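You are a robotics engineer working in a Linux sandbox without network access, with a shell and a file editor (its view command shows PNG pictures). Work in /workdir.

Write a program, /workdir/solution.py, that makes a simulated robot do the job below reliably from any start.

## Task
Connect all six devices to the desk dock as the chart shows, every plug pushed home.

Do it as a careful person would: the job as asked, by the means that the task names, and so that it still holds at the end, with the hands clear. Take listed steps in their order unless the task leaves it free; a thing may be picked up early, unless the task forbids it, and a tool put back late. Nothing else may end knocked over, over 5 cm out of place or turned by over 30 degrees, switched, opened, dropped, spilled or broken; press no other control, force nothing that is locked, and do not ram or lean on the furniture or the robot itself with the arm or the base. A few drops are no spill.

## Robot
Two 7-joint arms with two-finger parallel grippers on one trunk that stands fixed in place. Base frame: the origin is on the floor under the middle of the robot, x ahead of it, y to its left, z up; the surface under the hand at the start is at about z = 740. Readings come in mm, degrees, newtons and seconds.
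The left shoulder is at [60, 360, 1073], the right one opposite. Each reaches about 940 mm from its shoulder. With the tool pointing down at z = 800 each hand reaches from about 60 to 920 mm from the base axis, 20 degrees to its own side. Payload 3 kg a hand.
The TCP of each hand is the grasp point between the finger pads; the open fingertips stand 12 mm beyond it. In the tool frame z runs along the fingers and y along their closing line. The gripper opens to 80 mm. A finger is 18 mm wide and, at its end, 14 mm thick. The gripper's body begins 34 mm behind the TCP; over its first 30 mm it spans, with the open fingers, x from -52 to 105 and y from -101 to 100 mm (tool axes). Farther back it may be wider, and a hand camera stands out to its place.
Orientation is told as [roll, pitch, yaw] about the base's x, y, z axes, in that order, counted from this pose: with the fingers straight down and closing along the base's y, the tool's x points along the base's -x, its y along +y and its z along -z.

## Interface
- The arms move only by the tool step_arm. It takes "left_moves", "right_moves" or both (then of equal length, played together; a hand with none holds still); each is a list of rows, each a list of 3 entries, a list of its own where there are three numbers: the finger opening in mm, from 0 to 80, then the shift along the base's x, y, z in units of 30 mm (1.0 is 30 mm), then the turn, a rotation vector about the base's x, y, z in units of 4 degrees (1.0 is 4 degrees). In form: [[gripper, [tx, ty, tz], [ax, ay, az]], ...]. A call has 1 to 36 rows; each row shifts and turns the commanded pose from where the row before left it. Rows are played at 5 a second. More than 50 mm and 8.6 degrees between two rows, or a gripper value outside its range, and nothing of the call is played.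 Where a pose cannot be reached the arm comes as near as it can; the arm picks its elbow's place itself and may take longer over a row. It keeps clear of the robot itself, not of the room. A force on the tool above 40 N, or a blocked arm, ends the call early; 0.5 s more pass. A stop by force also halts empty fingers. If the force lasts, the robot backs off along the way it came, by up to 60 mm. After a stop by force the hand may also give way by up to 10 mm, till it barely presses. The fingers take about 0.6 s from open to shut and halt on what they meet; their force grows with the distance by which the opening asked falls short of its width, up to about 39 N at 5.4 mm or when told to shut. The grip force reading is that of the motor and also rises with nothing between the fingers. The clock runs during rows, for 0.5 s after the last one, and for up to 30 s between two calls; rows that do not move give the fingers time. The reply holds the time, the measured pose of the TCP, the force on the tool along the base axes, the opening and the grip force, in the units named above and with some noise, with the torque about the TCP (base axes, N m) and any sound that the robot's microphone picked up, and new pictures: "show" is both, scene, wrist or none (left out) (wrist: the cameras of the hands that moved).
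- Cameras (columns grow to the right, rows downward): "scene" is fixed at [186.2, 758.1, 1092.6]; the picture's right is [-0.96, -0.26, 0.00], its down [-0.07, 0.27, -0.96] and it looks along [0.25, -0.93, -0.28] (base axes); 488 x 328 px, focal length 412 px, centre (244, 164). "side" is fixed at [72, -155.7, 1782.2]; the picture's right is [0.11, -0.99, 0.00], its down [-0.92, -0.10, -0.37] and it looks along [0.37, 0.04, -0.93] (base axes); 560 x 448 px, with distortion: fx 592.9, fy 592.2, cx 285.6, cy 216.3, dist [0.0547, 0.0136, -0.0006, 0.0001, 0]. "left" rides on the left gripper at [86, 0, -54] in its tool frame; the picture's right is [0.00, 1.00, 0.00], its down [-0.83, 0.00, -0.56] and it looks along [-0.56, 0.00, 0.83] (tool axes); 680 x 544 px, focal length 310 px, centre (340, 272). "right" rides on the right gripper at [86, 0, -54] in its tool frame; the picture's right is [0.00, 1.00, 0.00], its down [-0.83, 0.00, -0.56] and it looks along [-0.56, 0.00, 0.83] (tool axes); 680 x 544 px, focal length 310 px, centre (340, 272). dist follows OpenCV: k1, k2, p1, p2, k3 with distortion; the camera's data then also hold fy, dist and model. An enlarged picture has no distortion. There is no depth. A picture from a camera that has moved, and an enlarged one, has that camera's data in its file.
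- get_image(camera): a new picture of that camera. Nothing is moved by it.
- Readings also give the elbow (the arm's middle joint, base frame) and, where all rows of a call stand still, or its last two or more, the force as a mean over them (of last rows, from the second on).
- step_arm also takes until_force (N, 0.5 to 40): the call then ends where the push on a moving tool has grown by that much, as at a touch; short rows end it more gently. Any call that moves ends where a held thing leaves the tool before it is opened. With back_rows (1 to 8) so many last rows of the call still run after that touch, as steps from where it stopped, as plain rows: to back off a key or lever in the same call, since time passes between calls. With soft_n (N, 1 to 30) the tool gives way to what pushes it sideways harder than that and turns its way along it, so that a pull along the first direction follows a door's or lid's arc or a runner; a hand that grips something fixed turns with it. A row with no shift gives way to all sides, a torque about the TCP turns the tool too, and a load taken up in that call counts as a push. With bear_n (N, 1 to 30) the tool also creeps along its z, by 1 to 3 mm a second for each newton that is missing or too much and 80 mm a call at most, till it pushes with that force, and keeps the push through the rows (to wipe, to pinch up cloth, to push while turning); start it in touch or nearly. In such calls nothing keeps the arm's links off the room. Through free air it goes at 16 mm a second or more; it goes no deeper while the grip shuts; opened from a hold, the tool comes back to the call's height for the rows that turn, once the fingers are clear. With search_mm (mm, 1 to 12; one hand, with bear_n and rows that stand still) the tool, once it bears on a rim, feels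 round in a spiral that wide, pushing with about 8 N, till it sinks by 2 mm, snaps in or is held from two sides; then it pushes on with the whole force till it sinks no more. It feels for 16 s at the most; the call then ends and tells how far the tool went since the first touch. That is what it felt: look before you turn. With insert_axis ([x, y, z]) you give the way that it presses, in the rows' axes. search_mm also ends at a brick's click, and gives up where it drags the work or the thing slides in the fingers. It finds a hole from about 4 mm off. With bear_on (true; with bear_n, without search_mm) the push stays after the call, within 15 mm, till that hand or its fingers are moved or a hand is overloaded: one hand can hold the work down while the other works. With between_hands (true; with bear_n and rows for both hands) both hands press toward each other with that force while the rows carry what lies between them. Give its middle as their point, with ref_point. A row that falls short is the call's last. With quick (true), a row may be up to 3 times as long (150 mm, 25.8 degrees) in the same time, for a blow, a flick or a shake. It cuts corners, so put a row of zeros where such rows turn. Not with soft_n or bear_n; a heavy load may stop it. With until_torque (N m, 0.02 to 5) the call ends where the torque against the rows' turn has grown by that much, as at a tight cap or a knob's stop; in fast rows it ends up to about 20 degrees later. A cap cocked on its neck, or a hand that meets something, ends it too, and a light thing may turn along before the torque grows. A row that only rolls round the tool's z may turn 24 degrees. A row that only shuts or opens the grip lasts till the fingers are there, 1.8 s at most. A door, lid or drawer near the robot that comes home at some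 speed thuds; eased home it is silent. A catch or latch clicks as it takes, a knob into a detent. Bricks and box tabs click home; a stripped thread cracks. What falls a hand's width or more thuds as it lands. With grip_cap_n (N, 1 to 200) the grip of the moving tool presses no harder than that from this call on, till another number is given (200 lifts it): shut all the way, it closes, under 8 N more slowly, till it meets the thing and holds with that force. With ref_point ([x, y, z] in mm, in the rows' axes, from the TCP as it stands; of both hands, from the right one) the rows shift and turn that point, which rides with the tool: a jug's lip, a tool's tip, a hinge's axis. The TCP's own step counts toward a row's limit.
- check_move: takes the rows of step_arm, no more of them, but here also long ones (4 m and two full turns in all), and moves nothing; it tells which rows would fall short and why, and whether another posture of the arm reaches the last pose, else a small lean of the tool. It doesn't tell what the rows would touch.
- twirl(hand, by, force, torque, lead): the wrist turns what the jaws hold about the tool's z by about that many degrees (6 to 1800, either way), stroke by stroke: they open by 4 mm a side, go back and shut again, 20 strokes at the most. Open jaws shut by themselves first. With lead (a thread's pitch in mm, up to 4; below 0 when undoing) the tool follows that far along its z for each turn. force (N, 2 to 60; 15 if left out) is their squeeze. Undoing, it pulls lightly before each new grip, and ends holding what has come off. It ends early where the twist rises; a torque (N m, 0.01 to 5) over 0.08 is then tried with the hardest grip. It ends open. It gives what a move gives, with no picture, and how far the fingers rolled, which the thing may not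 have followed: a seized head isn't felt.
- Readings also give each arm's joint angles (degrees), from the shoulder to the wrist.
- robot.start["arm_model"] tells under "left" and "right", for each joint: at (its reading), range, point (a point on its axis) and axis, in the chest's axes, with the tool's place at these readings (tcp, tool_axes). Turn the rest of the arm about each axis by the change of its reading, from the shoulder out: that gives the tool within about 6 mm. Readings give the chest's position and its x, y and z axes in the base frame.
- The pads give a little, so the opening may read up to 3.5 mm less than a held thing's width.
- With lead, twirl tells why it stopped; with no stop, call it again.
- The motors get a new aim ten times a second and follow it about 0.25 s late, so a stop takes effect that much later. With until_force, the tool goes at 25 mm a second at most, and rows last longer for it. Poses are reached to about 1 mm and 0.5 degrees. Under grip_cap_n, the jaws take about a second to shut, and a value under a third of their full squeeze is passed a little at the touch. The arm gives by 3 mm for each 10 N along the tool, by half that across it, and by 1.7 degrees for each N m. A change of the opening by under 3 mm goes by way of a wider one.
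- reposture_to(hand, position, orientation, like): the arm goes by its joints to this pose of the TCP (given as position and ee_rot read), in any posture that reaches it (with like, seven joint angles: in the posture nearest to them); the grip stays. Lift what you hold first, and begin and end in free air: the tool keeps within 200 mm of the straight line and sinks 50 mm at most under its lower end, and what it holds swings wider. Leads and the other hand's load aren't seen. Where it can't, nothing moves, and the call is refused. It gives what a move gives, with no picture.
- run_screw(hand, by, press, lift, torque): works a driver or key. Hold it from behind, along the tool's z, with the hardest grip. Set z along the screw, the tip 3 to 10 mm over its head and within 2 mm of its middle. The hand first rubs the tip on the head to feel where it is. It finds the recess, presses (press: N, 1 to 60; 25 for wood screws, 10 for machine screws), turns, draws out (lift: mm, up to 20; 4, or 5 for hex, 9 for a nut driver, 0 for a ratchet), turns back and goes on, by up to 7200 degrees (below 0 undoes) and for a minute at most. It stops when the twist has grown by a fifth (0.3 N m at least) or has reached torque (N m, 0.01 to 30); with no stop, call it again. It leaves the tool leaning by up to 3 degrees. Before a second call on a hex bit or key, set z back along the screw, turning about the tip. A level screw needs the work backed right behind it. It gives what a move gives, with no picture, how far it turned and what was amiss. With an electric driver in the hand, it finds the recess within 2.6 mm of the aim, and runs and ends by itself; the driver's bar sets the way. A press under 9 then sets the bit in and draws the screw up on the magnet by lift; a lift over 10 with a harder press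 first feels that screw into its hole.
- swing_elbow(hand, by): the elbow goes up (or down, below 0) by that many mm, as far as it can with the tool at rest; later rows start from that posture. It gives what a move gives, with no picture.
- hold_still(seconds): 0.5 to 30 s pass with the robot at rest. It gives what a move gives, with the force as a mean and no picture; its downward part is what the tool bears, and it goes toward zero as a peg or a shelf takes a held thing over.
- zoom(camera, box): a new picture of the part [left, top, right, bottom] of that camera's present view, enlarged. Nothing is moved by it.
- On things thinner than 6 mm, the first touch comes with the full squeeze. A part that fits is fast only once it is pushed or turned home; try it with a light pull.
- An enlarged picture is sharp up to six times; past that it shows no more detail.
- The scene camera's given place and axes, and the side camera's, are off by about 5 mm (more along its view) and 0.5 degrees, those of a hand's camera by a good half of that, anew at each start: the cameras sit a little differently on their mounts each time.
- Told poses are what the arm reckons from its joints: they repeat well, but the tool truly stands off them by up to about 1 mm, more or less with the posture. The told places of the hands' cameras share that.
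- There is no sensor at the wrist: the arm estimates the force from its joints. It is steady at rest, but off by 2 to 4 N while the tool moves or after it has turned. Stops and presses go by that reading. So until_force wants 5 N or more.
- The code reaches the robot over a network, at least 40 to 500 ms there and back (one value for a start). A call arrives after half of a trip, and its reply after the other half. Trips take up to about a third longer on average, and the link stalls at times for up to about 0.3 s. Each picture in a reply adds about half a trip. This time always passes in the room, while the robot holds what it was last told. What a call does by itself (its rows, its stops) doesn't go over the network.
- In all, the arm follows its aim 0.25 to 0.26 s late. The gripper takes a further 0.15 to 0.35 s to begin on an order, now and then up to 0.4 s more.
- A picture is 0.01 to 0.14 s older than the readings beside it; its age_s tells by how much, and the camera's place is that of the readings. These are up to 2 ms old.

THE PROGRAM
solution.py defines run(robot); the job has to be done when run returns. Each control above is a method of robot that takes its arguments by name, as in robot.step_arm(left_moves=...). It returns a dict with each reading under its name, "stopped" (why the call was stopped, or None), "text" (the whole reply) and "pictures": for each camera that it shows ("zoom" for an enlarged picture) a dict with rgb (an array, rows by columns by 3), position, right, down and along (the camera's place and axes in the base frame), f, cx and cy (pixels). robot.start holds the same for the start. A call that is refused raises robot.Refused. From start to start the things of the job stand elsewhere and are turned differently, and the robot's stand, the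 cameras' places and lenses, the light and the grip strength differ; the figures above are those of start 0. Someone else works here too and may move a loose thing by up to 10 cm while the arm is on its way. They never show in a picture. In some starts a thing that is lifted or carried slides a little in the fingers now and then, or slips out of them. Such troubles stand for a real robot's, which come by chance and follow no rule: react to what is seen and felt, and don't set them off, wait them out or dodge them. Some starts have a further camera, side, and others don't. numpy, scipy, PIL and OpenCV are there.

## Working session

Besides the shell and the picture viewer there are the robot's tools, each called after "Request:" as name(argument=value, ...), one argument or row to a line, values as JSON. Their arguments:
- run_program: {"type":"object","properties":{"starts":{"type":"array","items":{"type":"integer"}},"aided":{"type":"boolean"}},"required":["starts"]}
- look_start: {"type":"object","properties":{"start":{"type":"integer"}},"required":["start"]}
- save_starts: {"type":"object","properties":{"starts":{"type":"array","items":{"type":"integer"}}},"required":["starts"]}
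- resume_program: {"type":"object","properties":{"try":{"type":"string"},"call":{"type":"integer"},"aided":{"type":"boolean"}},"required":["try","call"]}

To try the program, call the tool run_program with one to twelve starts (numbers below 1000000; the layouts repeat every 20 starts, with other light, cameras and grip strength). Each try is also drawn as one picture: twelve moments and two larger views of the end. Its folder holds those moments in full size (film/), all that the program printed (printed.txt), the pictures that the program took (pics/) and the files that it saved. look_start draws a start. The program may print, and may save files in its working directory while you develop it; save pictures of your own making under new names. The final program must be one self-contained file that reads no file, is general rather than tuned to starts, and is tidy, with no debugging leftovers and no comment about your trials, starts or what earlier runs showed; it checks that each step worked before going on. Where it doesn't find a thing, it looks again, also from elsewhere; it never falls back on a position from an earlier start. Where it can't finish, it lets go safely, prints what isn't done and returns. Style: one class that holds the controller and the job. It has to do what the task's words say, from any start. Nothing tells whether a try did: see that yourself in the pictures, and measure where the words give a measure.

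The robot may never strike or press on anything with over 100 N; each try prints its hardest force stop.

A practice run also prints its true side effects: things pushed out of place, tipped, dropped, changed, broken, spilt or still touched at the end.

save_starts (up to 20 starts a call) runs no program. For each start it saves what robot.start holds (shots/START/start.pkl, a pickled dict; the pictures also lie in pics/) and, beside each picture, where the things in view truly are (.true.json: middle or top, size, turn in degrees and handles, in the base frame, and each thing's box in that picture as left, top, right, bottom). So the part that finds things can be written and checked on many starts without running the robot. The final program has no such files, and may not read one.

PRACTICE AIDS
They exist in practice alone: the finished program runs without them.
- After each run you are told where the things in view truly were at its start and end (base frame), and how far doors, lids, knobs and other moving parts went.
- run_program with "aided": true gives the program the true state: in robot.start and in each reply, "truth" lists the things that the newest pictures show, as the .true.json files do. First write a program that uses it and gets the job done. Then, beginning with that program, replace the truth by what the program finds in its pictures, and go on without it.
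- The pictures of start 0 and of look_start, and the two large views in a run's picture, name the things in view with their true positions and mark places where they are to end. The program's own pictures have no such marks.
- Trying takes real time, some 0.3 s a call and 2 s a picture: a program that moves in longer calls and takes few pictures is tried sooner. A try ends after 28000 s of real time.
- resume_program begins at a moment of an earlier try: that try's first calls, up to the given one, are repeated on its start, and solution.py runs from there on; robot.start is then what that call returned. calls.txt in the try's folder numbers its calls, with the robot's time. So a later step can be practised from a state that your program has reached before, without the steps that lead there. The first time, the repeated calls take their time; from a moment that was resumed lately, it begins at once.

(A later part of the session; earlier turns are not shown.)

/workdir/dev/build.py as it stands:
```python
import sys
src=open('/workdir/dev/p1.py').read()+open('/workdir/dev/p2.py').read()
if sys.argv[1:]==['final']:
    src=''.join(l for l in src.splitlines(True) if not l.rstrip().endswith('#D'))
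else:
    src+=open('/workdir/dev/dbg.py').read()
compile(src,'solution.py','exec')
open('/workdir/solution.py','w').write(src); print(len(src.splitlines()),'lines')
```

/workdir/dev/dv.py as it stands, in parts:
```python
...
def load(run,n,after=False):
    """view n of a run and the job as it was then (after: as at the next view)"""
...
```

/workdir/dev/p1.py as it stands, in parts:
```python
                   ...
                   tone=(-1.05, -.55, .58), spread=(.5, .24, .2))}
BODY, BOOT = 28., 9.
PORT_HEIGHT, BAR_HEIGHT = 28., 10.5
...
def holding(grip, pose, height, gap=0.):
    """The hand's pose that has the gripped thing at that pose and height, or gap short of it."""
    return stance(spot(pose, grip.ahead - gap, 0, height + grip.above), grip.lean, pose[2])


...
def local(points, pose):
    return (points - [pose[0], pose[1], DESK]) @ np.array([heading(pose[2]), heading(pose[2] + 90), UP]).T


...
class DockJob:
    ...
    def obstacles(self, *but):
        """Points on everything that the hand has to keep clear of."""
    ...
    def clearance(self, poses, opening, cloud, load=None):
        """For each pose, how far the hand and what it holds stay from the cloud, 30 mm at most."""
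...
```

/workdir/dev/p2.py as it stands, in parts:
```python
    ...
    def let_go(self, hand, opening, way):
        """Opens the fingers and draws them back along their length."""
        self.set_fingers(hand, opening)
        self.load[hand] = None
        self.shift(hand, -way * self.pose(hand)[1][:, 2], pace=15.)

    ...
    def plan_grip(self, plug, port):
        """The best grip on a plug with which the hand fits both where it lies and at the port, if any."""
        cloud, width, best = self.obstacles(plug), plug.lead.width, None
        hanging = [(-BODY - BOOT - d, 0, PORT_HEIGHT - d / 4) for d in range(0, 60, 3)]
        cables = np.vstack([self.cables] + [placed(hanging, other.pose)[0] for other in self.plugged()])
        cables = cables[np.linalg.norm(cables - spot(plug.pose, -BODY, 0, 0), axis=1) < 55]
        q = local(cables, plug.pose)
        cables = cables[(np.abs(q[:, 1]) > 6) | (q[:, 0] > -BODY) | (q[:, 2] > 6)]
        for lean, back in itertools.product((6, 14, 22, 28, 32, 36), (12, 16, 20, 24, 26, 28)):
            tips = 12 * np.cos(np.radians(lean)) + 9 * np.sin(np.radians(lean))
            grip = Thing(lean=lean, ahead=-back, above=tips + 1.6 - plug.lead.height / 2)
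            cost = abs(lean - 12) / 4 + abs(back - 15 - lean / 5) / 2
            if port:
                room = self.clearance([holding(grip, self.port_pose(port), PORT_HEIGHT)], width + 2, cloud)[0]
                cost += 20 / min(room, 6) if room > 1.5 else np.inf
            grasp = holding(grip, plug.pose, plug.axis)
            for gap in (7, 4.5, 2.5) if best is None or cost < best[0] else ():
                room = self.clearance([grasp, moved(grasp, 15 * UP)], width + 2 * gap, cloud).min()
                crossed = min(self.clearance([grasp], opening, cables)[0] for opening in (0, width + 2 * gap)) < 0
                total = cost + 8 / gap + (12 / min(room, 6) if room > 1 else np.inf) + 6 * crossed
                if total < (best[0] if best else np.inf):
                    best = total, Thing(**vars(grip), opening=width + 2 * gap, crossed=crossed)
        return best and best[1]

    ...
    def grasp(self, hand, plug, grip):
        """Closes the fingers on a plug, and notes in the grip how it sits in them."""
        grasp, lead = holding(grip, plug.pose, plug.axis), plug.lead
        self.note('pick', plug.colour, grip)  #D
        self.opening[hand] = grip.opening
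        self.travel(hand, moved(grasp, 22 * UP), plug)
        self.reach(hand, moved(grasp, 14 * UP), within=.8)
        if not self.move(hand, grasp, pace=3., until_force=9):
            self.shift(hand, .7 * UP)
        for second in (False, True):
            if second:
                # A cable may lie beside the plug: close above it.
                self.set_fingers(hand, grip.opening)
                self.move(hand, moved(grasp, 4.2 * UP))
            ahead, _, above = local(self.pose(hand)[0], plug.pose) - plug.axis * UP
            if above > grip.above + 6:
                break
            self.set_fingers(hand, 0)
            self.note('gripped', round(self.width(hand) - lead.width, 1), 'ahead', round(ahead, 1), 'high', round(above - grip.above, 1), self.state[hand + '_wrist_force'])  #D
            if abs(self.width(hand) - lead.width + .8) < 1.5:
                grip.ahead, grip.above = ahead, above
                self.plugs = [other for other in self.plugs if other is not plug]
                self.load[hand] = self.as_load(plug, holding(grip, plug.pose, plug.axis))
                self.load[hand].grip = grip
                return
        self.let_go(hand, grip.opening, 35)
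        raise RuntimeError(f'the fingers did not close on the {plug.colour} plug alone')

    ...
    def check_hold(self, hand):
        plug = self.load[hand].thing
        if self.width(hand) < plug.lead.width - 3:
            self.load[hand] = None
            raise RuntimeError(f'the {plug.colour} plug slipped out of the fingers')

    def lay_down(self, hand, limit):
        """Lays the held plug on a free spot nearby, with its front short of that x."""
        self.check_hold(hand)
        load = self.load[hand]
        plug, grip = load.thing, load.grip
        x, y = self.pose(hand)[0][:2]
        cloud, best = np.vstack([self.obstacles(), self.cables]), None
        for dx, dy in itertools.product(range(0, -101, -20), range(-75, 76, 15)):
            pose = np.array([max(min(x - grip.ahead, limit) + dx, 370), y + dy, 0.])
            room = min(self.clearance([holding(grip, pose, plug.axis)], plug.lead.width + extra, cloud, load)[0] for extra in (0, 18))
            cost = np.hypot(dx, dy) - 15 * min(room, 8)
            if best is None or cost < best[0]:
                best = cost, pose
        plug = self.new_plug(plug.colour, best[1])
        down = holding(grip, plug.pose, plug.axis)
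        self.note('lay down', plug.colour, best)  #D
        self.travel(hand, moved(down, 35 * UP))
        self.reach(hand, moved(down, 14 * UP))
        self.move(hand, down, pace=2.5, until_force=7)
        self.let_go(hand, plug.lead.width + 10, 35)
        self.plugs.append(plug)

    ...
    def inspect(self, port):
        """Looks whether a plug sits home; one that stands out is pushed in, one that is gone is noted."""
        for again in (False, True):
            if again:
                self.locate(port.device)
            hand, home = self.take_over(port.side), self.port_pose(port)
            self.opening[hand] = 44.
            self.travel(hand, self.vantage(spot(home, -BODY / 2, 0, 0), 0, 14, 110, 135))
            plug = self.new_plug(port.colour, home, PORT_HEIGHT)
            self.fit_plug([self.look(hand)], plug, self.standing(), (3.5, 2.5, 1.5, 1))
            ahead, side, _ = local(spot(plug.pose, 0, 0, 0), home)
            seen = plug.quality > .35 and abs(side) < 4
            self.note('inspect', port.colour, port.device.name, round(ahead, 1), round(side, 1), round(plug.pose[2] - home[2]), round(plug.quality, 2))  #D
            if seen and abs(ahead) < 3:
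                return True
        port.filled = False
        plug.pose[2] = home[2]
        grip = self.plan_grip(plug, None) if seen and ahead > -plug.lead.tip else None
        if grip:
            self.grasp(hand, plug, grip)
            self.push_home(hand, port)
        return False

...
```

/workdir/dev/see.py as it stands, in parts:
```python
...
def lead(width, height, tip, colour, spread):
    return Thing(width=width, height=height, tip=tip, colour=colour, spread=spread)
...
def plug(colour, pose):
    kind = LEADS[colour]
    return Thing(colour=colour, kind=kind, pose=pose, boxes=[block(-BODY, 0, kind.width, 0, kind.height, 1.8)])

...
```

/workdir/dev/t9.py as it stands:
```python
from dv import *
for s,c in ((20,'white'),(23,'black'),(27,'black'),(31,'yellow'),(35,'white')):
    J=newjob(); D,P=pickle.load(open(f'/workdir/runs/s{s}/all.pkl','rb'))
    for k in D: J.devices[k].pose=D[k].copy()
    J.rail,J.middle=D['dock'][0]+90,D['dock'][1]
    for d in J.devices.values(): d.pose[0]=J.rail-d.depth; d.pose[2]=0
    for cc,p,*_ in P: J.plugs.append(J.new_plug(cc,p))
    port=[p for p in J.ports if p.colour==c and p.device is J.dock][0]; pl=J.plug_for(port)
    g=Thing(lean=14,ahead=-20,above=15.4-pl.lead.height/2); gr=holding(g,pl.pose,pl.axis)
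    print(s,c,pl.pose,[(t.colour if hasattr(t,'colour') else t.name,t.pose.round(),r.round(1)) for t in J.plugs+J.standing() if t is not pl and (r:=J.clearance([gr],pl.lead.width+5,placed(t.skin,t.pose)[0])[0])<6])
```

```bash
cd /workdir/dev; python - <<'E'
p=open('p2.py').read()
def R(a,b,n=1):
    global p
    assert p.count(a)==n,(a,p.count(a)); p=p.replace(a,b)
R('''        """The best grip on a plug with which the hand fits both where it lies and at the port, if any."""
        cloud, width, best = self.obstacles(plug), plug.lead.width, None
''','''        """The best grip with which the hand fits at the plug and at the port; with no port, the boot may serve."""
        cloud, best = self.obstacles(plug), None
''')
R('''        for lean, back in itertools.product((6, 14, 22, 28, 32, 36), (12, 16, 20, 24, 26, 28)):
            tips = 12 * np.cos(np.radians(lean)) + 9 * np.sin(np.radians(lean))
            grip = Thing(lean=lean, ahead=-back, above=tips + 1.6 - plug.lead.height / 2)
''','''        for lean, back in itertools.product((6, 14, 22, 28, 32, 36), (12, 16, 20, 24, 26, 28) + (() if port else (42, 44))):
            tips = 12 * np.cos(np.radians(lean)) + 9 * np.sin(np.radians(lean))
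            width = plug.lead.width if back <= BODY else BOOT_WIDTH
            if back > BODY and lean > 14:
                continue
            grip = Thing(lean=lean, ahead=-back, above=tips + 1.6 - plug.lead.height / 2, width=width)
''')
R('''grasp, lead = holding(grip, plug.pose, plug.axis), plug.lead''','''grasp = holding(grip, plug.pose, plug.axis)''')
R('''round(self.width(hand) - lead.width, 1), 'ahead\'''','''round(self.width(hand) - grip.width, 1), 'ahead\'''')
R('''            if abs(self.width(hand) - lead.width + .8) < 1.5:''','''            if abs(self.width(hand) - grip.width + .8) < (1.5 if grip.width > BOOT_WIDTH else 3):''')
R('''        plug = self.load[hand].thing
        if self.width(hand) < plug.lead.width - 3:
            self.load[hand] = None
            raise RuntimeError(f'the {plug.colour} plug slipped out of the fingers')
''','''        load = self.load[hand]
        if self.width(hand) < load.grip.width - 4:
            self.load[hand] = None
            raise RuntimeError(f'the {load.thing.colour} plug slipped out of the fingers')
''')
R('''        cloud, best = np.vstack([self.obstacles(), self.cables]), None
        for dx, dy in itertools.product(range(0, -101, -20), range(-75, 76, 15)):
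            pose = np.array([max(min(x - grip.ahead, limit) + dx, 370), y + dy, 0.])
            room = min(self.clearance([holding(grip, pose, plug.axis)], plug.lead.width + extra, cloud, load)[0] for extra in (0, 18))
            cost = np.hypot(dx, dy) - 15 * min(room, 8)
''','''        cloud, best = self.obstacles(), None
        usual = Thing(lean=grip.lean, ahead=-20, above=grip.above)
        for dx, dy in itertools.product(range(0, -101, -20), range(-72, 73, 12)):
            pose = np.array([max(min(x - grip.ahead, limit) + dx, 370), y + dy, 0.])
            room = min(self.clearance([holding(grip, pose, plug.axis)], grip.width + 10, cloud, load)[0],
                       self.clearance([holding(usual, pose, plug.axis)], plug.lead.width + 10, cloud)[0])
            cables = np.abs(local(self.cables, pose)[:, :2] + [BODY / 2, 0]) < [BODY / 2 + 8, plug.lead.width / 2 + 18]
            cost = np.hypot(dx, dy) - 25 * min(room, 6) + min(cables.all(1).sum(), 60)
''')
R('''        self.let_go(hand, plug.lead.width + 10, 35)''','''        self.let_go(hand, grip.width + 10, 35)''')
R('''        grip = self.plan_grip(plug, None) if seen and ahead > -plug.lead.tip else None
        if grip:
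''','''        grip = self.plan_grip(plug, port) if seen and ahead > -plug.lead.tip else None
        if grip:
''')
open('p2.py','w').write(p)
p=open('p1.py').read()
R("BODY, BOOT = 28., 9.","BODY, BOOT, BOOT_WIDTH = 28., 9., 7.")
open('p1.py','w').write(p)
E
cat >> t9.py <<'E'
    print('   ',J.plan_grip(pl,None))
E
python t9.py; python build.py
```

```text
20 white [ 470.92 -128.15   -1.5 ] [('yellow', array([469., -91.,   5.]), np.float64(-0.2))]
    namespace(lean=14, ahead=-42, above=np.float64(9.920845775708967), width=7.0, opening=16.0, crossed=np.False_)
23 black [548.03 -20.95   5.  ] [('blue', array([553., -51.,   2.]), np.float64(-1.7))]
    namespace(lean=14, ahead=-42, above=np.float64(9.920845775708967), width=7.0, opening=12.0, crossed=np.False_)
27 black [497.73  80.44   4.5 ] [('blue', array([500.,  47.,  -1.]), np.float64(0.2))]
    namespace(lean=14, ahead=-44, above=np.float64(9.920845775708967), width=7.0, opening=16.0, crossed=np.False_)
31 yellow [490.75 -32.8    0.  ] [('blue', array([490.,  -4.,  -2.]), np.float64(-3.2))]
    namespace(lean=14, ahead=-44, above=np.float64(8.420845775708967), width=7.0, opening=16.0, crossed=np.False_)
35 white [ 593.41 -173.64    0.  ] [('yellow', array([ 602., -141.,   -4.]), np.float64(-0.7)), ('red', array([ 587., -212.,   -2.]), np.float64(5.2))]
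    namespace(lean=14, ahead=-42, above=np.float64(9.920845775708967), width=7.0, opening=21.0, crossed=np.False_)
1158 lines
```

Request:
run_program(
  starts=[40,41,45,43],
)

```text
start 40: the program ran to its end; ended at 761 s after 365 calls; force stops 2, the hardest at 40 N; side effects: none; picture: runs/017_start40/film.png
truly, at the start (base frame, mm): yellow lead middle [311.0, 77.0, 742.0]; yellow plug middle [458.0, -92.0, 747.0], turned -83.0 degrees; yellow plug middle [413.0, 276.0, 747.0], turned -83.0 degrees; blue lead middle [376.0, 76.0, 743.0]; blue plug middle [461.0, -43.0, 745.0], turned -93.0 degrees; blue plug middle [480.0, 187.0, 745.0], turned -92.0 degrees; black lead middle [393.0, 82.0, 745.0]; black plug middle [422.0, 22.0, 745.0], turned -96.0 degrees; green lead middle [381.0, -279.0, 745.0]; green plug middle [421.0, -212.0, 746.0], turned -68.0 degrees; green plug middle [461.0, -286.0, 745.0], turned -61.0 degrees; red lead middle [394.0, -285.0, 742.0]; red plug middle [496.0, -178.0, 745.0], turned -93.0 degrees; red plug middle [478.0, -408.0, 745.0], turned -95.0 degrees; white lead middle [331.0, -312.0, 742.0]; white plug middle [459.0, -129.0, 745.0], turned -91.0 degrees
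truly, at the end (base frame, mm): yellow lead middle [420.0, 97.0, 749.0]; yellow plug middle [545.0, -91.0, 768.0], turned -90.0 degrees; yellow plug middle [545.0, 288.0, 768.0], turned -90.0 degrees; blue lead middle [445.0, 51.0, 753.0]; blue plug middle [543.0, -53.0, 768.0], turned -90.0 degrees; blue plug middle [528.0, 181.0, 768.0], turned -90.0 degrees; black lead middle [465.0, 42.0, 751.0]; black plug middle [543.0, -15.0, 768.0], turned -90.0 degrees; green lead middle [482.0, -251.0, 763.0]; green plug middle [545.0, -205.0, 768.0], turned -90.0 degrees; green plug middle [551.0, -297.0, 768.0], turned -90.0 degrees; red lead middle [456.0, -286.0, 752.0]; red plug middle [542.0, -167.0, 768.0], turned -90.0 degrees; red plug middle [552.0, -403.0, 768.0], turned -90.0 degrees; white lead middle [413.0, -312.0, 749.0]; white plug middle [543.0, -129.0, 768.0], turned -90.0 degrees
651 s: the red plug is out of reach of the fingers
660 s: the red plug is out of reach of the fingers
669 s: the red plug is out of reach of the fingers
679 s: the red plug is out of reach of the fingers
689 s: the red plug is out of reach of the fingers
698 s: the red plug is out of reach of the fingers
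707 s: the red plug is out of reach of the fingers
716 s: the red plug is out of reach of the fingers
Not done: the red plug in the dock.
Not done: the red plug in the microphone.
t 760.5 views 89 calls 365

start 41: the program ran to its end; ended at 654 s after 372 calls; force stops 1, the hardest at 40 N; side effects: none; picture: runs/017_start41/film.png
truly, at the start (base frame, mm): yellow lead middle [307.0, 144.0, 742.0]; yellow plug middle [443.0, -34.0, 747.0], turned -86.0 degrees; yellow plug middle [421.0, 336.0, 747.0], turned -87.0 degrees; blue lead middle [430.0, 151.0, 742.0]; blue plug middle [511.0, 38.0, 745.0], turned -83.0 degrees; blue plug middle [483.0, 267.0, 745.0], turned -83.0 degrees; black lead middle [388.0, 102.0, 744.0]; black plug middle [415.0, 36.0, 746.0], turned -98.0 degrees; green lead middle [418.0, -257.0, 743.0]; green plug middle [477.0, -202.0, 745.0], turned -82.0 degrees; green plug middle [490.0, -294.0, 745.0], turned -82.0 degrees; red lead middle [392.0, -251.0, 742.0]; red plug middle [513.0, -166.0, 745.0], turned -106.0 degrees; red plug middle [449.0, -388.0, 745.0], turned -106.0 degrees; white lead middle [318.0, -281.0, 742.0]; white plug middle [410.0, -77.0, 745.0], turned -81.0 degrees
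truly, at the end (base frame, mm): yellow lead middle [414.0, 134.0, 749.0]; yellow plug middle [545.0, -41.0, 768.0], turned -90.0 degrees; yellow plug middle [545.0, 314.0, 768.0], turned -90.0 degrees; blue lead middle [460.0, 122.0, 751.0]; blue plug middle [543.0, -3.0, 768.0], turned -90.0 degrees; blue plug middle [528.0, 233.0, 766.0], turned -90.0 degrees; black lead middle [466.0, 77.0, 754.0]; black plug middle [543.0, 35.0, 768.0], turned -90.0 degrees; green lead middle [482.0, -200.0, 764.0]; green plug middle [546.0, -155.0, 768.0], turned -90.0 degrees; green plug middle [551.0, -244.0, 768.0], turned -89.0 degrees; red lead middle [455.0, -232.0, 752.0]; red plug middle [542.0, -117.0, 768.0], turned -90.0 degrees; red plug middle [552.0, -347.0, 768.0], turned -93.0 degrees; white lead middle [412.0, -263.0, 749.0]; white plug middle [543.0, -79.0, 767.0], turned -90.0 degrees
501 s: the red plug is not to be seen
538 s: the red plug is not to be seen
579 s: the right hand falls short
603 s: the fingers did not close on the red plug alone
Not done: the red plug in the microphone.
t 653.9 views 94 calls 372

start 45: the program ran to its end; ended at 766 s after 453 calls; force stops 6, the hardest at 40 N; side effects: none; picture: runs/017_start45/film.png
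truly, at the start (base frame, mm): yellow lead middle [410.0, 133.0, 743.0]; yellow plug middle [527.0, -58.0, 747.0], turned -93.0 degrees; yellow plug middle [543.0, 313.0, 747.0], turned -93.0 degrees; blue lead middle [333.0, 75.0, 742.0]; blue plug middle [397.0, -60.0, 745.0], turned -104.0 degrees; blue plug middle [452.0, 164.0, 745.0], turned -104.0 degrees; black lead middle [503.0, 96.0, 744.0]; black plug middle [538.0, 35.0, 745.0], turned -90.0 degrees; green lead middle [431.0, -208.0, 746.0]; green plug middle [502.0, -169.0, 746.0], turned -96.0 degrees; green plug middle [491.0, -264.0, 746.0], turned -99.0 degrees; red lead middle [388.0, -233.0, 743.0]; red plug middle [468.0, -109.0, 745.0], turned -83.0 degrees; red plug middle [493.0, -334.0, 746.0], turned -82.0 degrees; white lead middle [467.0, -318.0, 742.0]; white plug middle [551.0, -110.0, 745.0], turned -81.0 degrees
truly, at the end (base frame, mm): yellow lead middle [477.0, 147.0, 749.0]; yellow plug middle [595.0, -41.0, 768.0], turned -90.0 degrees; yellow plug middle [595.0, 309.0, 768.0], turned -90.0 degrees; blue lead middle [489.0, 104.0, 753.0]; blue plug middle [593.0, -3.0, 768.0], turned -90.0 degrees; blue plug middle [578.0, 219.0, 768.0], turned -90.0 degrees; black lead middle [524.0, 86.0, 751.0]; black plug middle [593.0, 35.0, 768.0], turned -90.0 degrees; green lead middle [532.0, -198.0, 762.0]; green plug middle [596.0, -155.0, 768.0], turned -90.0 degrees; green plug middle [601.0, -239.0, 768.0], turned -90.0 degrees; red lead middle [506.0, -246.0, 749.0]; red plug middle [590.0, -119.0, 767.0], turned -85.0 degrees; red plug middle [598.0, -352.0, 761.0], turned -81.0 degrees; white lead middle [520.0, -274.0, 762.0]; white plug middle [593.0, -78.0, 768.0],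 turned -91.0 degrees
183 s: the projector does not come to stand against the rail
599 s: the black plug is out of reach of the fingers
606 s: the black plug is out of reach of the fingers
612 s: the black plug is out of reach of the fingers
618 s: the black plug is out of reach of the fingers
673 s: the fingers did not close on the red plug alone
696 s: the fingers did not close on the red plug alone
728 s: the fingers did not close on the red plug alone
734 s: the red plug is out of reach of the fingers
Not done: the black plug in the dock.
Not done: the red plug in the microphone.
t 766.3 views 109 calls 453

start 43: the program ran to its end; ended at 795 s after 475 calls; force stops 7, the hardest at 55 N; side effects: dk mic tipped; picture: runs/017_start43/film.png
truly, at the start (base frame, mm): yellow lead middle [354.0, 84.0, 742.0]; yellow plug middle [474.0, -105.0, 747.0], turned -92.0 degrees; yellow plug middle [484.0, 266.0, 747.0], turned -92.0 degrees; blue lead middle [444.0, 63.0, 742.0]; blue plug middle [538.0, -53.0, 745.0], turned -90.0 degrees; blue plug middle [538.0, 178.0, 745.0], turned -90.0 degrees; black lead middle [494.0, 38.0, 744.0]; black plug middle [533.0, -21.0, 745.0], turned -86.0 degrees; green lead middle [471.0, -244.0, 743.0]; green plug middle [546.0, -213.0, 745.0], turned -102.0 degrees; green plug middle [527.0, -303.0, 745.0], turned -102.0 degrees; red lead middle [414.0, -271.0, 742.0]; red plug middle [515.0, -163.0, 745.0], turned -94.0 degrees; red plug middle [498.0, -393.0, 745.0], turned -94.0 degrees; white lead middle [414.0, -315.0, 742.0]; white plug middle [538.0, -129.0, 745.0], turned -90.0 degrees
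truly, at the end (base frame, mm): yellow lead middle [464.0, 78.0, 749.0]; yellow plug middle [595.0, -96.0, 768.0], turned -90.0 degrees; yellow plug middle [595.0, 258.0, 768.0], turned -90.0 degrees; blue lead middle [490.0, 51.0, 752.0]; blue plug middle [593.0, -58.0, 768.0], turned -90.0 degrees; blue plug middle [578.0, 164.0, 768.0], turned -90.0 degrees; black lead middle [518.0, 27.0, 748.0]; black plug middle [592.0, -20.0, 766.0], turned -89.0 degrees; green lead middle [531.0, -257.0, 761.0]; green plug middle [596.0, -209.0, 768.0], turned -90.0 degrees; green plug middle [599.0, -305.0, 767.0], turned -92.0 degrees; red lead middle [464.0, -261.0, 756.0]; red plug middle [592.0, -171.0, 768.0], turned -90.0 degrees; red plug middle [519.0, -362.0, 777.0], turned -115.0 degrees; white lead middle [465.0, -318.0, 749.0]; white plug middle [593.0, -133.0, 768.0], turned -90.0 degrees
455 s: the red plug is out of reach of the fingers
462 s: the red plug is out of reach of the fingers
484 s: the fingers did not close on the red plug alone
506 s: the fingers did not close on the red plug alone
529 s: the fingers did not close on the red plug alone
580 s: the right hand was stopped: stopped in row 2 (right hand): the force on the tool passed its limit at 55 N (the readings are from after the stop); the commanded pose is now the measured one
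595 s: the right hand was stopped: stopped in row 8 (right hand): the force on the tool passed its limit at 40 N (the readings are from after the stop); the commanded pose is now the measured one
597 s: the right hand was stopped: stopped in row 3 (right hand): the force on the tool passed its limit at 40 N (the readings are from after the stop); the commanded pose is now the measured one
602 s: the right hand was stopped: stopped in row 3 (right hand): the force on the tool passed its limit at 40 N (the readings are from after the stop); the commanded pose is now the measured one
666 s: the black plug is out of reach of the fingers
678 s: the left hand was stopped: stopped in row 12 (left hand): the force on the tool passed its limit at 40 N (the readings are from after the stop); the commanded pose is now the measured one
685 s: the left hand was stopped: stopped in row 7 (left hand): the force on the tool passed its limit at 40 N (the readings are from after the stop); the commanded pose is now the measured one
713 s: the green plug is out of reach of the fingers
728 s: the left hand falls short
745 s: the green plug is out of reach of the fingers
754 s: the green plug is out of reach of the fingers
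762 s: the green plug is out of reach of the fingers
Not done: the black plug in the dock.
Not done: the red plug in the dock.
Not done: the red plug in the microphone.
Not done: the green plug in the speaker.
t 794.6 views 118 calls 475
```

```bash
cd /workdir; for s in 40 41 45 43; do echo == $s; grep -E '^(TROUBLE|INSERT|port|inspect|gripped|lay down|carry|route)' runs/017_start$s/log.txt | awk '!seen[$0]++' | sed -E 's/np\.float64//g; s/ +/ /g' | cut -c1-110 | head -62; done
```

```text
== 40
carry namespace(lean=12, ahead=(29.5), above=(111.0)) [548.3 287.8 0. ]
route [[702.0, 190.0, 919.0], [702.0, 288.0, 919.0], [578.0, 288.0, 919.0]] 72.0
gripped -0.3 ahead -23.8 high 0.5 [-1.1, -0.7, 0.7]
port red dock 1.6 0.3 1.0
INSERT red dock snap True short [-0.2 0. 0. ] [-17.5, -2.9, 2.0] False snap
gripped -0.3 ahead -19.8 high 1.6 [-0.2, 0.5, 4.0]
port green dock 0.0 0.2 0.99
INSERT green dock snap False short [4. 0. 0.] [2.5, 0.5, -3.6] True None
INSERT green dock snap True short [0.5 0. 0.6] [-4.1, -1.8, 0.7] True snap
gripped -0.9 ahead -16.3 high 0.6 [-1.2, -0.7, 0.3]
port white dock 0.0 0.0 0.95
INSERT white dock snap True short [-0.3 -0.4 1. ] [-16.5, -1.2, -0.6] False snap
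gripped -0.8 ahead -20.1 high -0.0 [0.0, 0.7, -2.2]
port blue dock -0.9 0.8 1.0
INSERT blue dock snap True short [-0.7 0.6 0.4] [-20.0, 6.5, 0.6] False snap
gripped -0.3 ahead -19.8 high 2.1 [-0.3, 0.9, 4.4]
port black dock -0.2 0.7 0.99
INSERT black dock snap True short [ 0.7 -0.2 1.8] [-19.5, 3.2, 0.2] False snap
gripped -0.8 ahead -20.0 high 1.9 [-3.3, 2.6, 2.3]
port yellow dock 0.2 1.0 0.99
INSERT yellow dock snap True short [ 0.2 0.4 -0.2] [-20.2, 4.5, 5.3] False snap
gripped -0.8 ahead -24.2 high -0.3 [0.3, 2.7, -3.6]
port blue drive 0.0 1.2 0.76
INSERT blue drive snap True short [-1.6 -0.1 0.4] [-15.6, 0.4, -2.1] False snap
gripped -0.8 ahead -24.3 high 3.1 [1.0, 0.3, -0.1]
port yellow router 0.4 1.6 0.83
INSERT yellow router snap True short [-0.3 0. 0. ] [-20.8, -2.3, 0.9] False snap
gripped -0.3 ahead -19.3 high 0.2 [0.0, 0.4, 0.6]
port red microphone -0.4 0.2 1.0
INSERT red microphone snap True short [-1. 0.4 -0.2] [-13.7, 2.1, 0.2] False snap
gripped -0.9 ahead -20.2 high -0.6 [-1.3, 0.1, 0.7]
port white projector -0.2 0.3 0.99
INSERT white projector snap False short [-3. 0.4 0.2] [-10.6, 1.6, 0.5] False None
INSERT white projector snap True short [-7.3 0.3 0.1] [-5.4, 3.2, 3.5] True snap
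gripped -0.5 ahead -25.6 high 0.4 [0.1, 0.3, -0.7]
port green speaker 0.2 0.6 1.0
INSERT green speaker snap True short [-1.1 0. 0.1] [-16.7, 1.1, -0.4] False snap
inspect white projector -0.4 -0.3 0 0.59
inspect red microphone -0.4 -1.4 -4 0.32
inspect red microphone 0.0 1.8 3 0.31
inspect green speaker 0.2 0.4 0 0.73
inspect green dock -0.4 0.6 -1 0.51
inspect red dock -0.4 1.9 0 0.27
inspect red dock -0.0 1.7 -1 0.28
inspect white dock -0.2 1.5 0 0.66
inspect yellow dock 0.0 -0.3 0 0.59
inspect blue dock 0.4 -0.3 -1 0.61
inspect black dock 0.3 0.3 0 0.36
inspect blue drive 0.5 0.0 0 0.71
inspect yellow router -0.4 -0.3 -1 0.72
TROUBLE the red plug is out of reach of the fingers
inspect white projector 0.4 0.0 0 0.44
inspect green speaker 0.0 -0.4 -2 0.73
inspect green dock -0.5 1.0 0 0.55
inspect white dock -0.5 1.6 1 0.64
inspect yellow dock 0.9 0.1 1 0.6
inspect blue dock 0.2 0.0 0 0.64
inspect black dock 0.5 0.3 0 0.38
inspect blue drive 0.5 0.4 0 0.7
inspect yellow router -0.2 -0.6 0 0.72
== 41
gripped -0.5 ahead -19.8 high 0.0 [-0.1, 0.2, -1.8]
port red dock -1.6 -0.6 1.0
INSERT red dock snap True short [ 0.3 -0.5 0.1] [-19.0, -1.0, 1.8] False snap
gripped -0.5 ahead -20.2 high -0.6 [-1.5, 0.3, 0.5]
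port green dock 0.0 -0.4 1.0
INSERT green dock snap True short [ 0.3 -0.4 0.1] [-22.8, -1.3, 1.7] False snap
gripped -0.8 ahead -20.9 high -0.0 [2.2, -0.1, 2.9]
port white dock 0.2 -0.5 1.0
INSERT white dock snap True short [-0.1 -0.1 -0.6] [-14.3, -2.2, 7.1] False snap
gripped -1.1 ahead -19.5 high 0.2 [-0.1, 0.0, -2.0]
port blue dock 1.0 -0.6 1.0
INSERT blue dock snap True short [-0.1 0.2 0.3] [-17.9, 2.1, 0.1] False snap
gripped -0.5 ahead -19.6 high 0.4 [0.4, 0.7, 1.4]
port black dock 0.0 -0.5 1.0
INSERT black dock snap True short [ 0.8 -0.1 0.3] [-2.9, -0.8, -0.5] True snap
gripped -0.9 ahead -19.8 high 0.2 [-1.1, -0.9, 1.5]
port yellow dock -0.2 -0.4 0.98
INSERT yellow dock snap True short [0.8 0.1 0.4] [-19.8, 1.4, 4.4] False snap
gripped -1.1 ahead -23.9 high 0.7 [0.3, 0.6, -0.5]
port blue drive -0.4 -0.4 0.86
INSERT blue drive snap True short [ 1. -0. -0.2] [-1.8, 0.8, 0.1] True snap
gripped -0.9 ahead -23.2 high 0.2 [-1.1, 1.0, 0.0]
port yellow router -0.2 0.3 0.57
INSERT yellow router snap True short [-0.2 0.1 0. ] [-19.1, 0.6, -0.4] False snap
gripped -0.5 ahead -26.8 high -0.1 [-1.4, -0.8, 0.6]
port green speaker -0.2 -0.2 0.79
INSERT green speaker snap True short [-3.1 -0.2 0. ] [-9.4, -2.5, 0.4] False snap
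gripped -0.8 ahead -20.4 high -0.0 [0.6, 0.4, 0.4]
port white projector 0.2 -0.4 0.99
INSERT white projector snap True short [ 0.3 0. -0.4] [-19.7, 3.9, 1.7] False snap
gripped -0.5 ahead -24.2 high 0.5 [0.9, 0.8, -2.1]
port red microphone -1.0 -0.5 1.0
INSERT red microphone snap True short [-1.3 0.2 0. ] [-12.3, 1.3, -2.3] False snap
inspect white projector -0.9 0.3 0 0.57
inspect red microphone -1.0 1.2 1 0.33
inspect red microphone -1.2 -1.5 -4 0.31
inspect green speaker 2.8 0.8 0 0.74
inspect green dock 0.0 -0.6 0 0.54
inspect red dock -1.7 -1.8 -2 0.34
inspect red dock -0.9 -0.6 0 0.36
inspect white dock -1.4 -0.0 1 0.63
inspect yellow dock -0.2 0.4 0 0.71
inspect blue dock -0.2 0.4 0 0.65
inspect black dock -0.2 0.6 0 0.36
inspect blue drive -1.9 0.4 0 0.73
inspect yellow router -0.7 0.3 0 0.71
TROUBLE the red plug is not to be seen
TROUBLE the right hand falls short
gripped -10.6 ahead -24.1 high -0.1 [-0.3, -2.3, -1.4]
gripped -9.1 ahead -24.5 high 4.5 [-2.6, -2.4, -1.0]
TROUBLE the fingers did not close on the red plug alone
inspect white projector -0.4 0.5 0 0.53
inspect green speaker 3.0 0.5 -1 0.72
inspect green dock -0.2 -0.4 0 0.58
inspect red dock -1.2 -1.0 -1 0.35
inspect red dock -1.0 -0.3 0 0.35
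inspect white dock -0.9 -0.5 0 0.61
inspect yellow dock 0.0 0.0 0 0.7
inspect blue dock -0.4 0.3 0 0.64
inspect black dock 0.5 0.1 -1 0.36
inspect blue drive -1.6 0.7 0 0.73
inspect yellow router -0.5 0.4 0 0.69
== 45
carry namespace(lean=12, ahead=(42.0), above=(57.0)) [ 516.9 -443.4 0. ]
gripped -0.8 ahead -26.1 high 2.5 [1.0, 0.5, 6.4]
lay down white ((-150.0), array([ 446.9, -478.9, 0. ]))
route [[765.0, -429.0, 927.0], [559.0, -443.0, 927.0]] 74.1
TROUBLE the projector does not come to stand against the rail
gripped -0.3 ahead -20.4 high 0.6 [-1.2, -0.7, -0.9]
port green dock -2.0 2.0 1.0
INSERT green dock snap True short [-2.4 -0.5 0.1] [-10.8, -0.7, 4.0] False snap
gripped -0.3 ahead -19.2 high 0.1 [0.0, -1.5, -0.4]
port black dock 1.4 1.0 1.0
INSERT black dock snap True short [-0. 0.5 -0.2] [-17.5, 0.4, 2.6] False snap
gripped -0.7 ahead -19.3 high 0.4 [-0.6, 1.2, 0.3]
port yellow dock -0.2 0.8 1.0
INSERT yellow dock snap True short [1.2 0.6 0. ] [-1.7, -0.8, -0.3] True snap
gripped -0.7 ahead -19.4 high -0.1 [-0.7, -0.3, 0.0]
port blue dock 0.2 0.8 0.99
INSERT blue dock snap True short [ 0.5 0.7 -0.7] [-18.9, 2.3, 4.0] False snap
gripped -0.8 ahead -19.8 high 0.3 [0.6, -0.3, 0.6]
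port white dock -1.2 2.0 0.98
INSERT white dock snap True short [-2.7 -0.7 0. ] [-10.4, 0.4, 1.5] False snap
gripped 0.0 ahead -24.4 high 0.2 [-1.0, -1.0, -0.3]
port red dock 0.2 2.0 1.0
INSERT red dock snap False short [-0.6 -0.2 0. ] [-20.0, -2.6, 3.9] False None
INSERT red dock snap True short [-7.6 -0.1 1.6] [-32.9, -2.0, 2.8] False snap
gripped -0.3 ahead -23.1 high 1.2 [0.9, 0.2, 0.0]
port red microphone -0.4 1.8 1.0
INSERT red microphone snap False short [-2.7 -0.6 0.1] [-8.5, 1.6, -3.6] False None
INSERT red microphone snap True short [-13.1 -0.6 -0.3] [-31.1, 2.1, 3.1] False snap
gripped -0.3 ahead -26.1 high 0.9 [2.3, 0.0, -1.0]
port green speaker -0.8 2.4 0.57
INSERT green speaker snap True short [-2.2 -0.2 0.3] [-14.6, -2.6, -1.6] False snap
gripped -0.8 ahead -20.2 high 0.6 [0.6, -1.6, 0.4]
port white projector -0.2 1.5 0.99
INSERT white projector snap True short [-0.9 0.1 0. ] [-16.5, 3.5, 1.0] False snap
gripped -0.7 ahead -23.8 high 1.8 [0.4, 1.7, 4.5]
port yellow router -0.4 1.8 0.57
INSERT yellow router snap True short [-0.7 0.1 0.2] [-16.6, -2.6, -1.9] False snap
gripped -0.7 ahead -24.0 high 0.6 [-0.5, 0.4, -0.4]
port blue drive -0.8 1.6 0.88
INSERT blue drive snap True short [-1.2 -0.1 -0.1] [-14.1, 0.7, 1.2] False snap
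inspect yellow router -1.2 -0.0 0 0.68
inspect blue drive 0.2 0.8 1 0.67
inspect black dock -0.4 0.1 -1 0.3
inspect black dock 0.2 -0.3 -1 0.29
inspect blue dock 0.2 0.5 0 0.58
inspect yellow dock -0.5 0.5 0 0.57
inspect white dock 1.9 0.4 -1 0.65
inspect red dock 0.9 0.8 8 0.49
inspect green dock 2.1 -0.3 -1 0.53
inspect green speaker 2.1 0.6 0 0.71
inspect red microphone 2.5 0.8 0 0.3
inspect red microphone -3.5 -1.8 -4 0.36
gripped 0.0 ahead -23.4 high 0.3 [-0.8, 2.5, 1.6]
INSERT red microphone snap False short [ 3. 0.4 -0.2] [-2.5, 0.6, -0.9] True None
INSERT red microphone snap False short [0.5 0.1 0. ] [-0.6, 1.2, 2.8] True None
inspect white projector 0.5 0.1 0 0.6
TROUBLE the black plug is out of reach of the fingers
inspect yellow router -0.7 -0.0 0 0.7
inspect blue drive 0.2 0.3 0 0.66
inspect blue dock 0.2 0.8 0 0.58
inspect yellow dock 0.0 0.3 0 0.54
inspect white dock 1.9 0.8 0 0.68
== 43
gripped -0.2 ahead -19.7 high -0.1 [-1.7, -0.2, 1.4]
port green dock -0.2 0.0 1.0
INSERT green dock snap True short [-0. -0.5 -0.1] [-16.4, -0.5, 4.0] False snap
gripped -0.2 ahead -23.8 high -0.6 [-0.9, -0.6, 0.6]
port red dock -0.2 -0.2 1.0
INSERT red dock snap True short [-1.6 -0.4 -0.2] [-16.0, -0.9, 3.6] False snap
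gripped -1.0 ahead -19.5 high -0.0 [-0.5, 0.8, -0.5]
port white dock 0.3 -0.2 0.99
INSERT white dock snap True short [-0.4 -0.4 0.3] [-19.3, -3.0, 5.5] False snap
gripped -0.2 ahead -19.6 high -0.5 [0.2, 0.0, -0.3]
port black dock -0.5 0.2 1.0
INSERT black dock snap True short [-0.1 -0.2 0.3] [-16.6, 3.5, 1.8] False snap
gripped -1.2 ahead -19.7 high 2.0 [0.8, 0.9, 2.4]
port blue dock 0.2 0.3 1.0
INSERT blue dock snap True short [-0.1 0.3 0. ] [-19.1, 6.0, 2.0] False snap
gripped -0.8 ahead -19.7 high -0.0 [0.2, 0.9, 0.0]
port yellow dock 0.0 0.2 0.99
INSERT yellow dock snap True short [ 0.9 -0. 0.3] [-2.7, 0.5, -0.9] True snap
gripped -1.2 ahead -23.9 high -0.1 [0.1, -1.1, 0.5]
port blue drive -0.2 0.0 0.99
INSERT blue drive snap True short [-0.2 0.3 -0.2] [-20.9, 1.5, 1.7] False snap
gripped -0.8 ahead -24.2 high -0.1 [0.6, 0.0, 3.6]
port yellow router -0.4 0.4 0.57
INSERT yellow router snap False short [-2.7 -0.9 0. ] [-9.7, 2.4, 1.4] False None
INSERT yellow router snap True short [-4.3 -0.8 -0.4] [-6.0, 1.5, -0.1] True snap
gripped -1.0 ahead -20.0 high 0.8 [-1.8, -0.8, 0.3]
port white projector 0.2 0.4 0.99
INSERT white projector snap True short [-2.6 0.1 0.2] [-13.1, 2.4, 3.0] False snap
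gripped -0.6 ahead -26.2 high 0.5 [1.6, 2.3, 0.9]
port green speaker 0.3 -0.8 1.0
INSERT green speaker snap True short [ 1.2 -0.4 -0.2] [-3.6, 1.1, 0.5] True snap
gripped -0.6 ahead -24.4 high 0.2 [1.5, 0.6, -0.5]
port red microphone -0.6 -0.9 1.0
INSERT red microphone snap True short [ 0.6 -0.1 -0.3] [-17.4, 2.5, 1.5] False snap
inspect white projector 1.2 0.3 0 0.57
inspect red microphone -0.9 0.9 -1 0.32
inspect red microphone -3.9 -1.5 -4 0.29
inspect green speaker -1.4 -0.0 0 0.74
inspect green dock -0.5 -0.9 -3 0.47
inspect red dock -4.0 -0.5 -2 0.32
inspect red dock -2.8 1.2 2 0.3
inspect white dock -0.5 0.6 0 0.67
inspect yellow dock -0.5 -0.3 0 0.63
inspect blue dock -0.7 -0.0 0 0.63
inspect black dock -1.4 -0.0 0 0.36
inspect blue drive 0.2 0.8 2 0.67
inspect yellow router 2.6 1.1 0 0.7
TROUBLE the red plug is out of reach of the fingers
gripped -7.0 ahead -41.8 high -0.7 [0.4, 1.1, -0.6]
gripped -4.3 ahead -41.9 high 3.8 [-0.7, -0.8, -0.9]
TROUBLE the fingers did not close on the red plug alone
gripped -10.1 ahead -23.8 high -0.1 [0.7, -0.7, -0.1]
gripped -12.0 ahead -23.8 high 4.7 [0.4, -2.0, -0.8]
gripped -7.0 ahead -42.9 high -0.0 [-0.6, -0.3, -1.1]
gripped -4.0 ahead -44.2 high 4.2 [-0.8, -0.9, -0.4]
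gripped -0.2 ahead -26.2 high 0.4 [0.1, 0.9, -0.6]
lay down red ((-121.0), array([ 539.3, -427.8, 0. ]))
TROUBLE the right hand was stopped: stopped in row 2 (right hand): the force on the tool passed its limit at 5
TROUBLE the right hand was stopped: stopped in row 8 (right hand): the force on the tool passed its limit at 4
TROUBLE the right hand was stopped: stopped in row 3 (right hand): the force on the tool passed its limit at 4
inspect white projector 0.9 -8.4 1 0.59
inspect green speaker -15.6 -1.3 -9 0.22
```

```bash
cd /workdir; for s in 40 45; do grep -B1 -E '^inspect (red|black)' runs/017_start$s/log.txt | grep -v '^--' | paste - - | cut -c1-90 | head -5; done; grep -n -A22 'sighted red' runs/017_start45/log.txt | sed -E 's/np\.float64//g; s/ el\[.*\] q\[[^]]*\]//' | cut -c1-150 | head -48
```

```text
VIEW 49 #268 cpu 76	inspect red microphone -0.4 -1.4 -4 0.32
VIEW 51 #272 cpu 76	inspect red microphone 0.0 1.8 3 0.31
VIEW 54 #278 cpu 77	inspect red dock -0.4 1.9 0 0.27
VIEW 56 #288 cpu 78	inspect red dock -0.0 1.7 -1 0.28
VIEW 60 #299 cpu 79	inspect black dock 0.3 0.3 0 0.36
VIEW 53 #293 cpu 77	inspect black dock -0.4 0.1 -1 0.3
VIEW 55 #297 cpu 78	inspect black dock 0.2 -0.3 -1 0.29
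VIEW 59 #308 cpu 79	inspect red dock 0.9 0.8 8 0.49
VIEW 62 #314 cpu 80	inspect red microphone 2.5 0.8 0 0.3
VIEW 64 #318 cpu 80	inspect red microphone -3.5 -1.8 -4 0.36
375:sighted red [ 484.9 -106.5    7. ] -> [ 486.4 -108.6    1.5] 0.68
376-pick red namespace(lean=14, ahead=-24, above=(9.920845775708967), width=12, opening=26, crossed=np.False_)
377-travel right [[462.0, -109.0, 777.0]] lean 14 lack -18.0 ends [30. 30.]
378-    #197 t364.9 r n2 p[462.5, -108.9, 777.2] r[0.1, -14.2, 1.6] F[0.0, 0.9, -0.1] w26.4  
379-    #198 t365.9 r n2 p[461.6, -109.2, 769.1] r[-0.1, -13.8, 1.7] F[0.4, 0.1, 1.2] w26.4  
380-    #199 t367.0 r n2 p[462.9, -109.7, 770.2] r[0.1, -14.2, 1.2] F[-1.0, 0.7, 1.7] w26.4  
381-    #200 t368.0 r n2 p[462.3, -108.9, 768.9] r[-0.1, -13.9, 1.6] F[0.1, 2.0, 0.8] w26.4  
382-    #201 t369.9 r n6 p[462.0, -108.9, 755.6] r[-0.1, -13.9, 1.6] F[-1.5, -1.4, -0.6] w26.4  
383-    #202 t371.3 r n2 p[462.0, -108.9, 755.6] r[-0.1, -13.9, 1.6] F[-1.0, -1.0, -0.3] w12.0  
384-gripped 0.0 ahead -24.4 high 0.2 [-1.0, -1.0, -0.3]
385-    #203 t373.0 r n5 p[462.1, -109.8, 795.5] r[-0.1, -13.9, 1.6] F[-0.5, -1.0, -2.3] w12.0  
386-travel right [[545.0, -118.0, 796.0]] lean 14 lack -6.4 ends [30.  18.4]
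387-    #204 t374.6 r n5 p[545.6, -117.7, 797.0] r[0.3, -14.1, -0.2] F[-1.8, -1.7, -0.1] w11.7  
388-    #205 t375.6 r n2 p[545.1, -117.2, 770.6] r[-0.3, -13.8, 0.0] F[0.2, -1.8, 0.4] w11.7  
389-VIEW 40 #206 cpu 61
390-port red dock 0.2 2.0 1.0
391-    #207 t377.8 r n6 p[570.3, -117.7, 778.4] r[-0.1, -14.2, 0.0] F[-2.1, -2.0, 0.4] w11.7  
392-    #208 t380.2 r n9 p[583.1, -117.3, 778.1] r[-0.1, -13.8, 0.1] F[-20.0, -2.6, 3.9] w11.7  
393-INSERT red dock snap False short [-0.6 -0.2  0. ] [-20.0, -2.6, 3.9] False None
394-    #209 t382.4 r n8 p[590.1, -117.4, 776.5] r[0.0, -12.9, 0.3] F[-32.9, -2.0, 2.8] w11.7  ['heard: snap']
395-INSERT red dock snap True short [-7.6 -0.1  1.6] [-32.9, -2.0, 2.8] False snap
396-    #210 t384.7 r n2 p[589.6, -117.9, 776.9] r[-0.1, -12.7, 0.5] F[-0.1, 0.8, 1.4] w16.2  
397-    #211 t386.1 r n4 p[593.1, -118.1, 812.7] r[0.2, -14.0, 0.0] F[-0.8, 2.2, -1.0] w16.5  
--
405:sighted red [ 508.  -331.2    7. ] -> [ 510.7 -335.3  -17. ] 0.7
406-pick red namespace(lean=28, ahead=-24, above=(10.920615179380142), width=12, opening=26, crossed=np.True_)
407-travel right [[488.0, -328.0, 778.0]] lean 28 lack -3.5 ends [30.  15.5]
408-    #214 t393.8 r n5 p[486.7, -328.3, 778.6] r[0.0, -28.1, -17.0] F[0.2, 1.3, -0.7] w26.4  
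409-    #215 t394.9 r n2 p[487.9, -327.7, 770.1] r[0.0, -28.1, -16.9] F[-0.1, 0.8, 0.7] w26.4  
410-    #216 t396.7 r n6 p[488.5, -328.8, 757.6] r[0.0, -27.6, -16.9] F[0.7, -0.3, -0.1] w26.4  
411-    #217 t398.1 r n2 p[488.5, -328.9, 757.6] r[0.0, -27.6, -16.9] F[0.9, 0.2, 0.0] w11.7  
412-gripped -0.3 ahead -23.1 high 1.2 [0.9, 0.2, 0.0]
413-    #218 t399.8 r n5 p[488.0, -328.8, 797.0] r[0.0, -27.6, -16.9] F[1.3, 0.9, -0.9] w11.7  
414-travel right [[553.0, -349.0, 798.0]] lean 28 lack -15.6 ends [30. 30.]
415-    #219 t401.3 r n4 p[554.0, -348.8, 798.5] r[0.3, -28.0, -0.4] F[-1.0, 0.1, -1.7] w11.7  
416-    #220 t402.4 r n2 p[553.0, -348.9, 772.8] r[-0.2, -28.0, 0.1] F[0.6, 0.2, -0.2] w11.7  
417-VIEW 42 #221 cpu 65
418-port red microphone -0.4 1.8 1.0
419-    #222 t404.6 r n6 p[578.7, -349.1, 780.4] r[-0.2, -28.1, 0.1] F[0.2, -0.2, 0.6] w11.7  
420-    #223 t407.0 r n9 p[593.1, -348.6, 780.0] r[-0.2, -27.7, 0.1] F[-8.5, 1.6, -3.6] w11.7  
421-INSERT red microphone snap False short [-2.7 -0.6  0.1] [-8.5, 1.6, -3.6] False None
422-    #224 t409.6 r n10 p[603.5, -348.6, 780.4] r[-0.1, -27.5, -0.2] F[-31.1, 2.1, 3.1] w11.7  ['heard: snap']
423-INSERT red microphone snap True short [-13.1  -0.6  -0.3] [-31.1, 2.1, 3.1] False snap
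424-    #225 t412.1 r n2 p[603.0, -348.5, 780.4] r[-0.1, -27.5, -0.3] F[-0.2, -1.5, 0.6] w16.8  
425-    #226 t413.6 r n4 p[597.4, -348.6, 811.8] r[0.2, -28.0, 0.1] F[1.2, -1.4, -0.1] w16.8  
426-NEXT green speaker blu158 yel156 whi153 gre152
427-travel right [[505.0, -269.0, 818.0]] lean 36 lack -0.4 ends [ 5.5 24.3]
--
```

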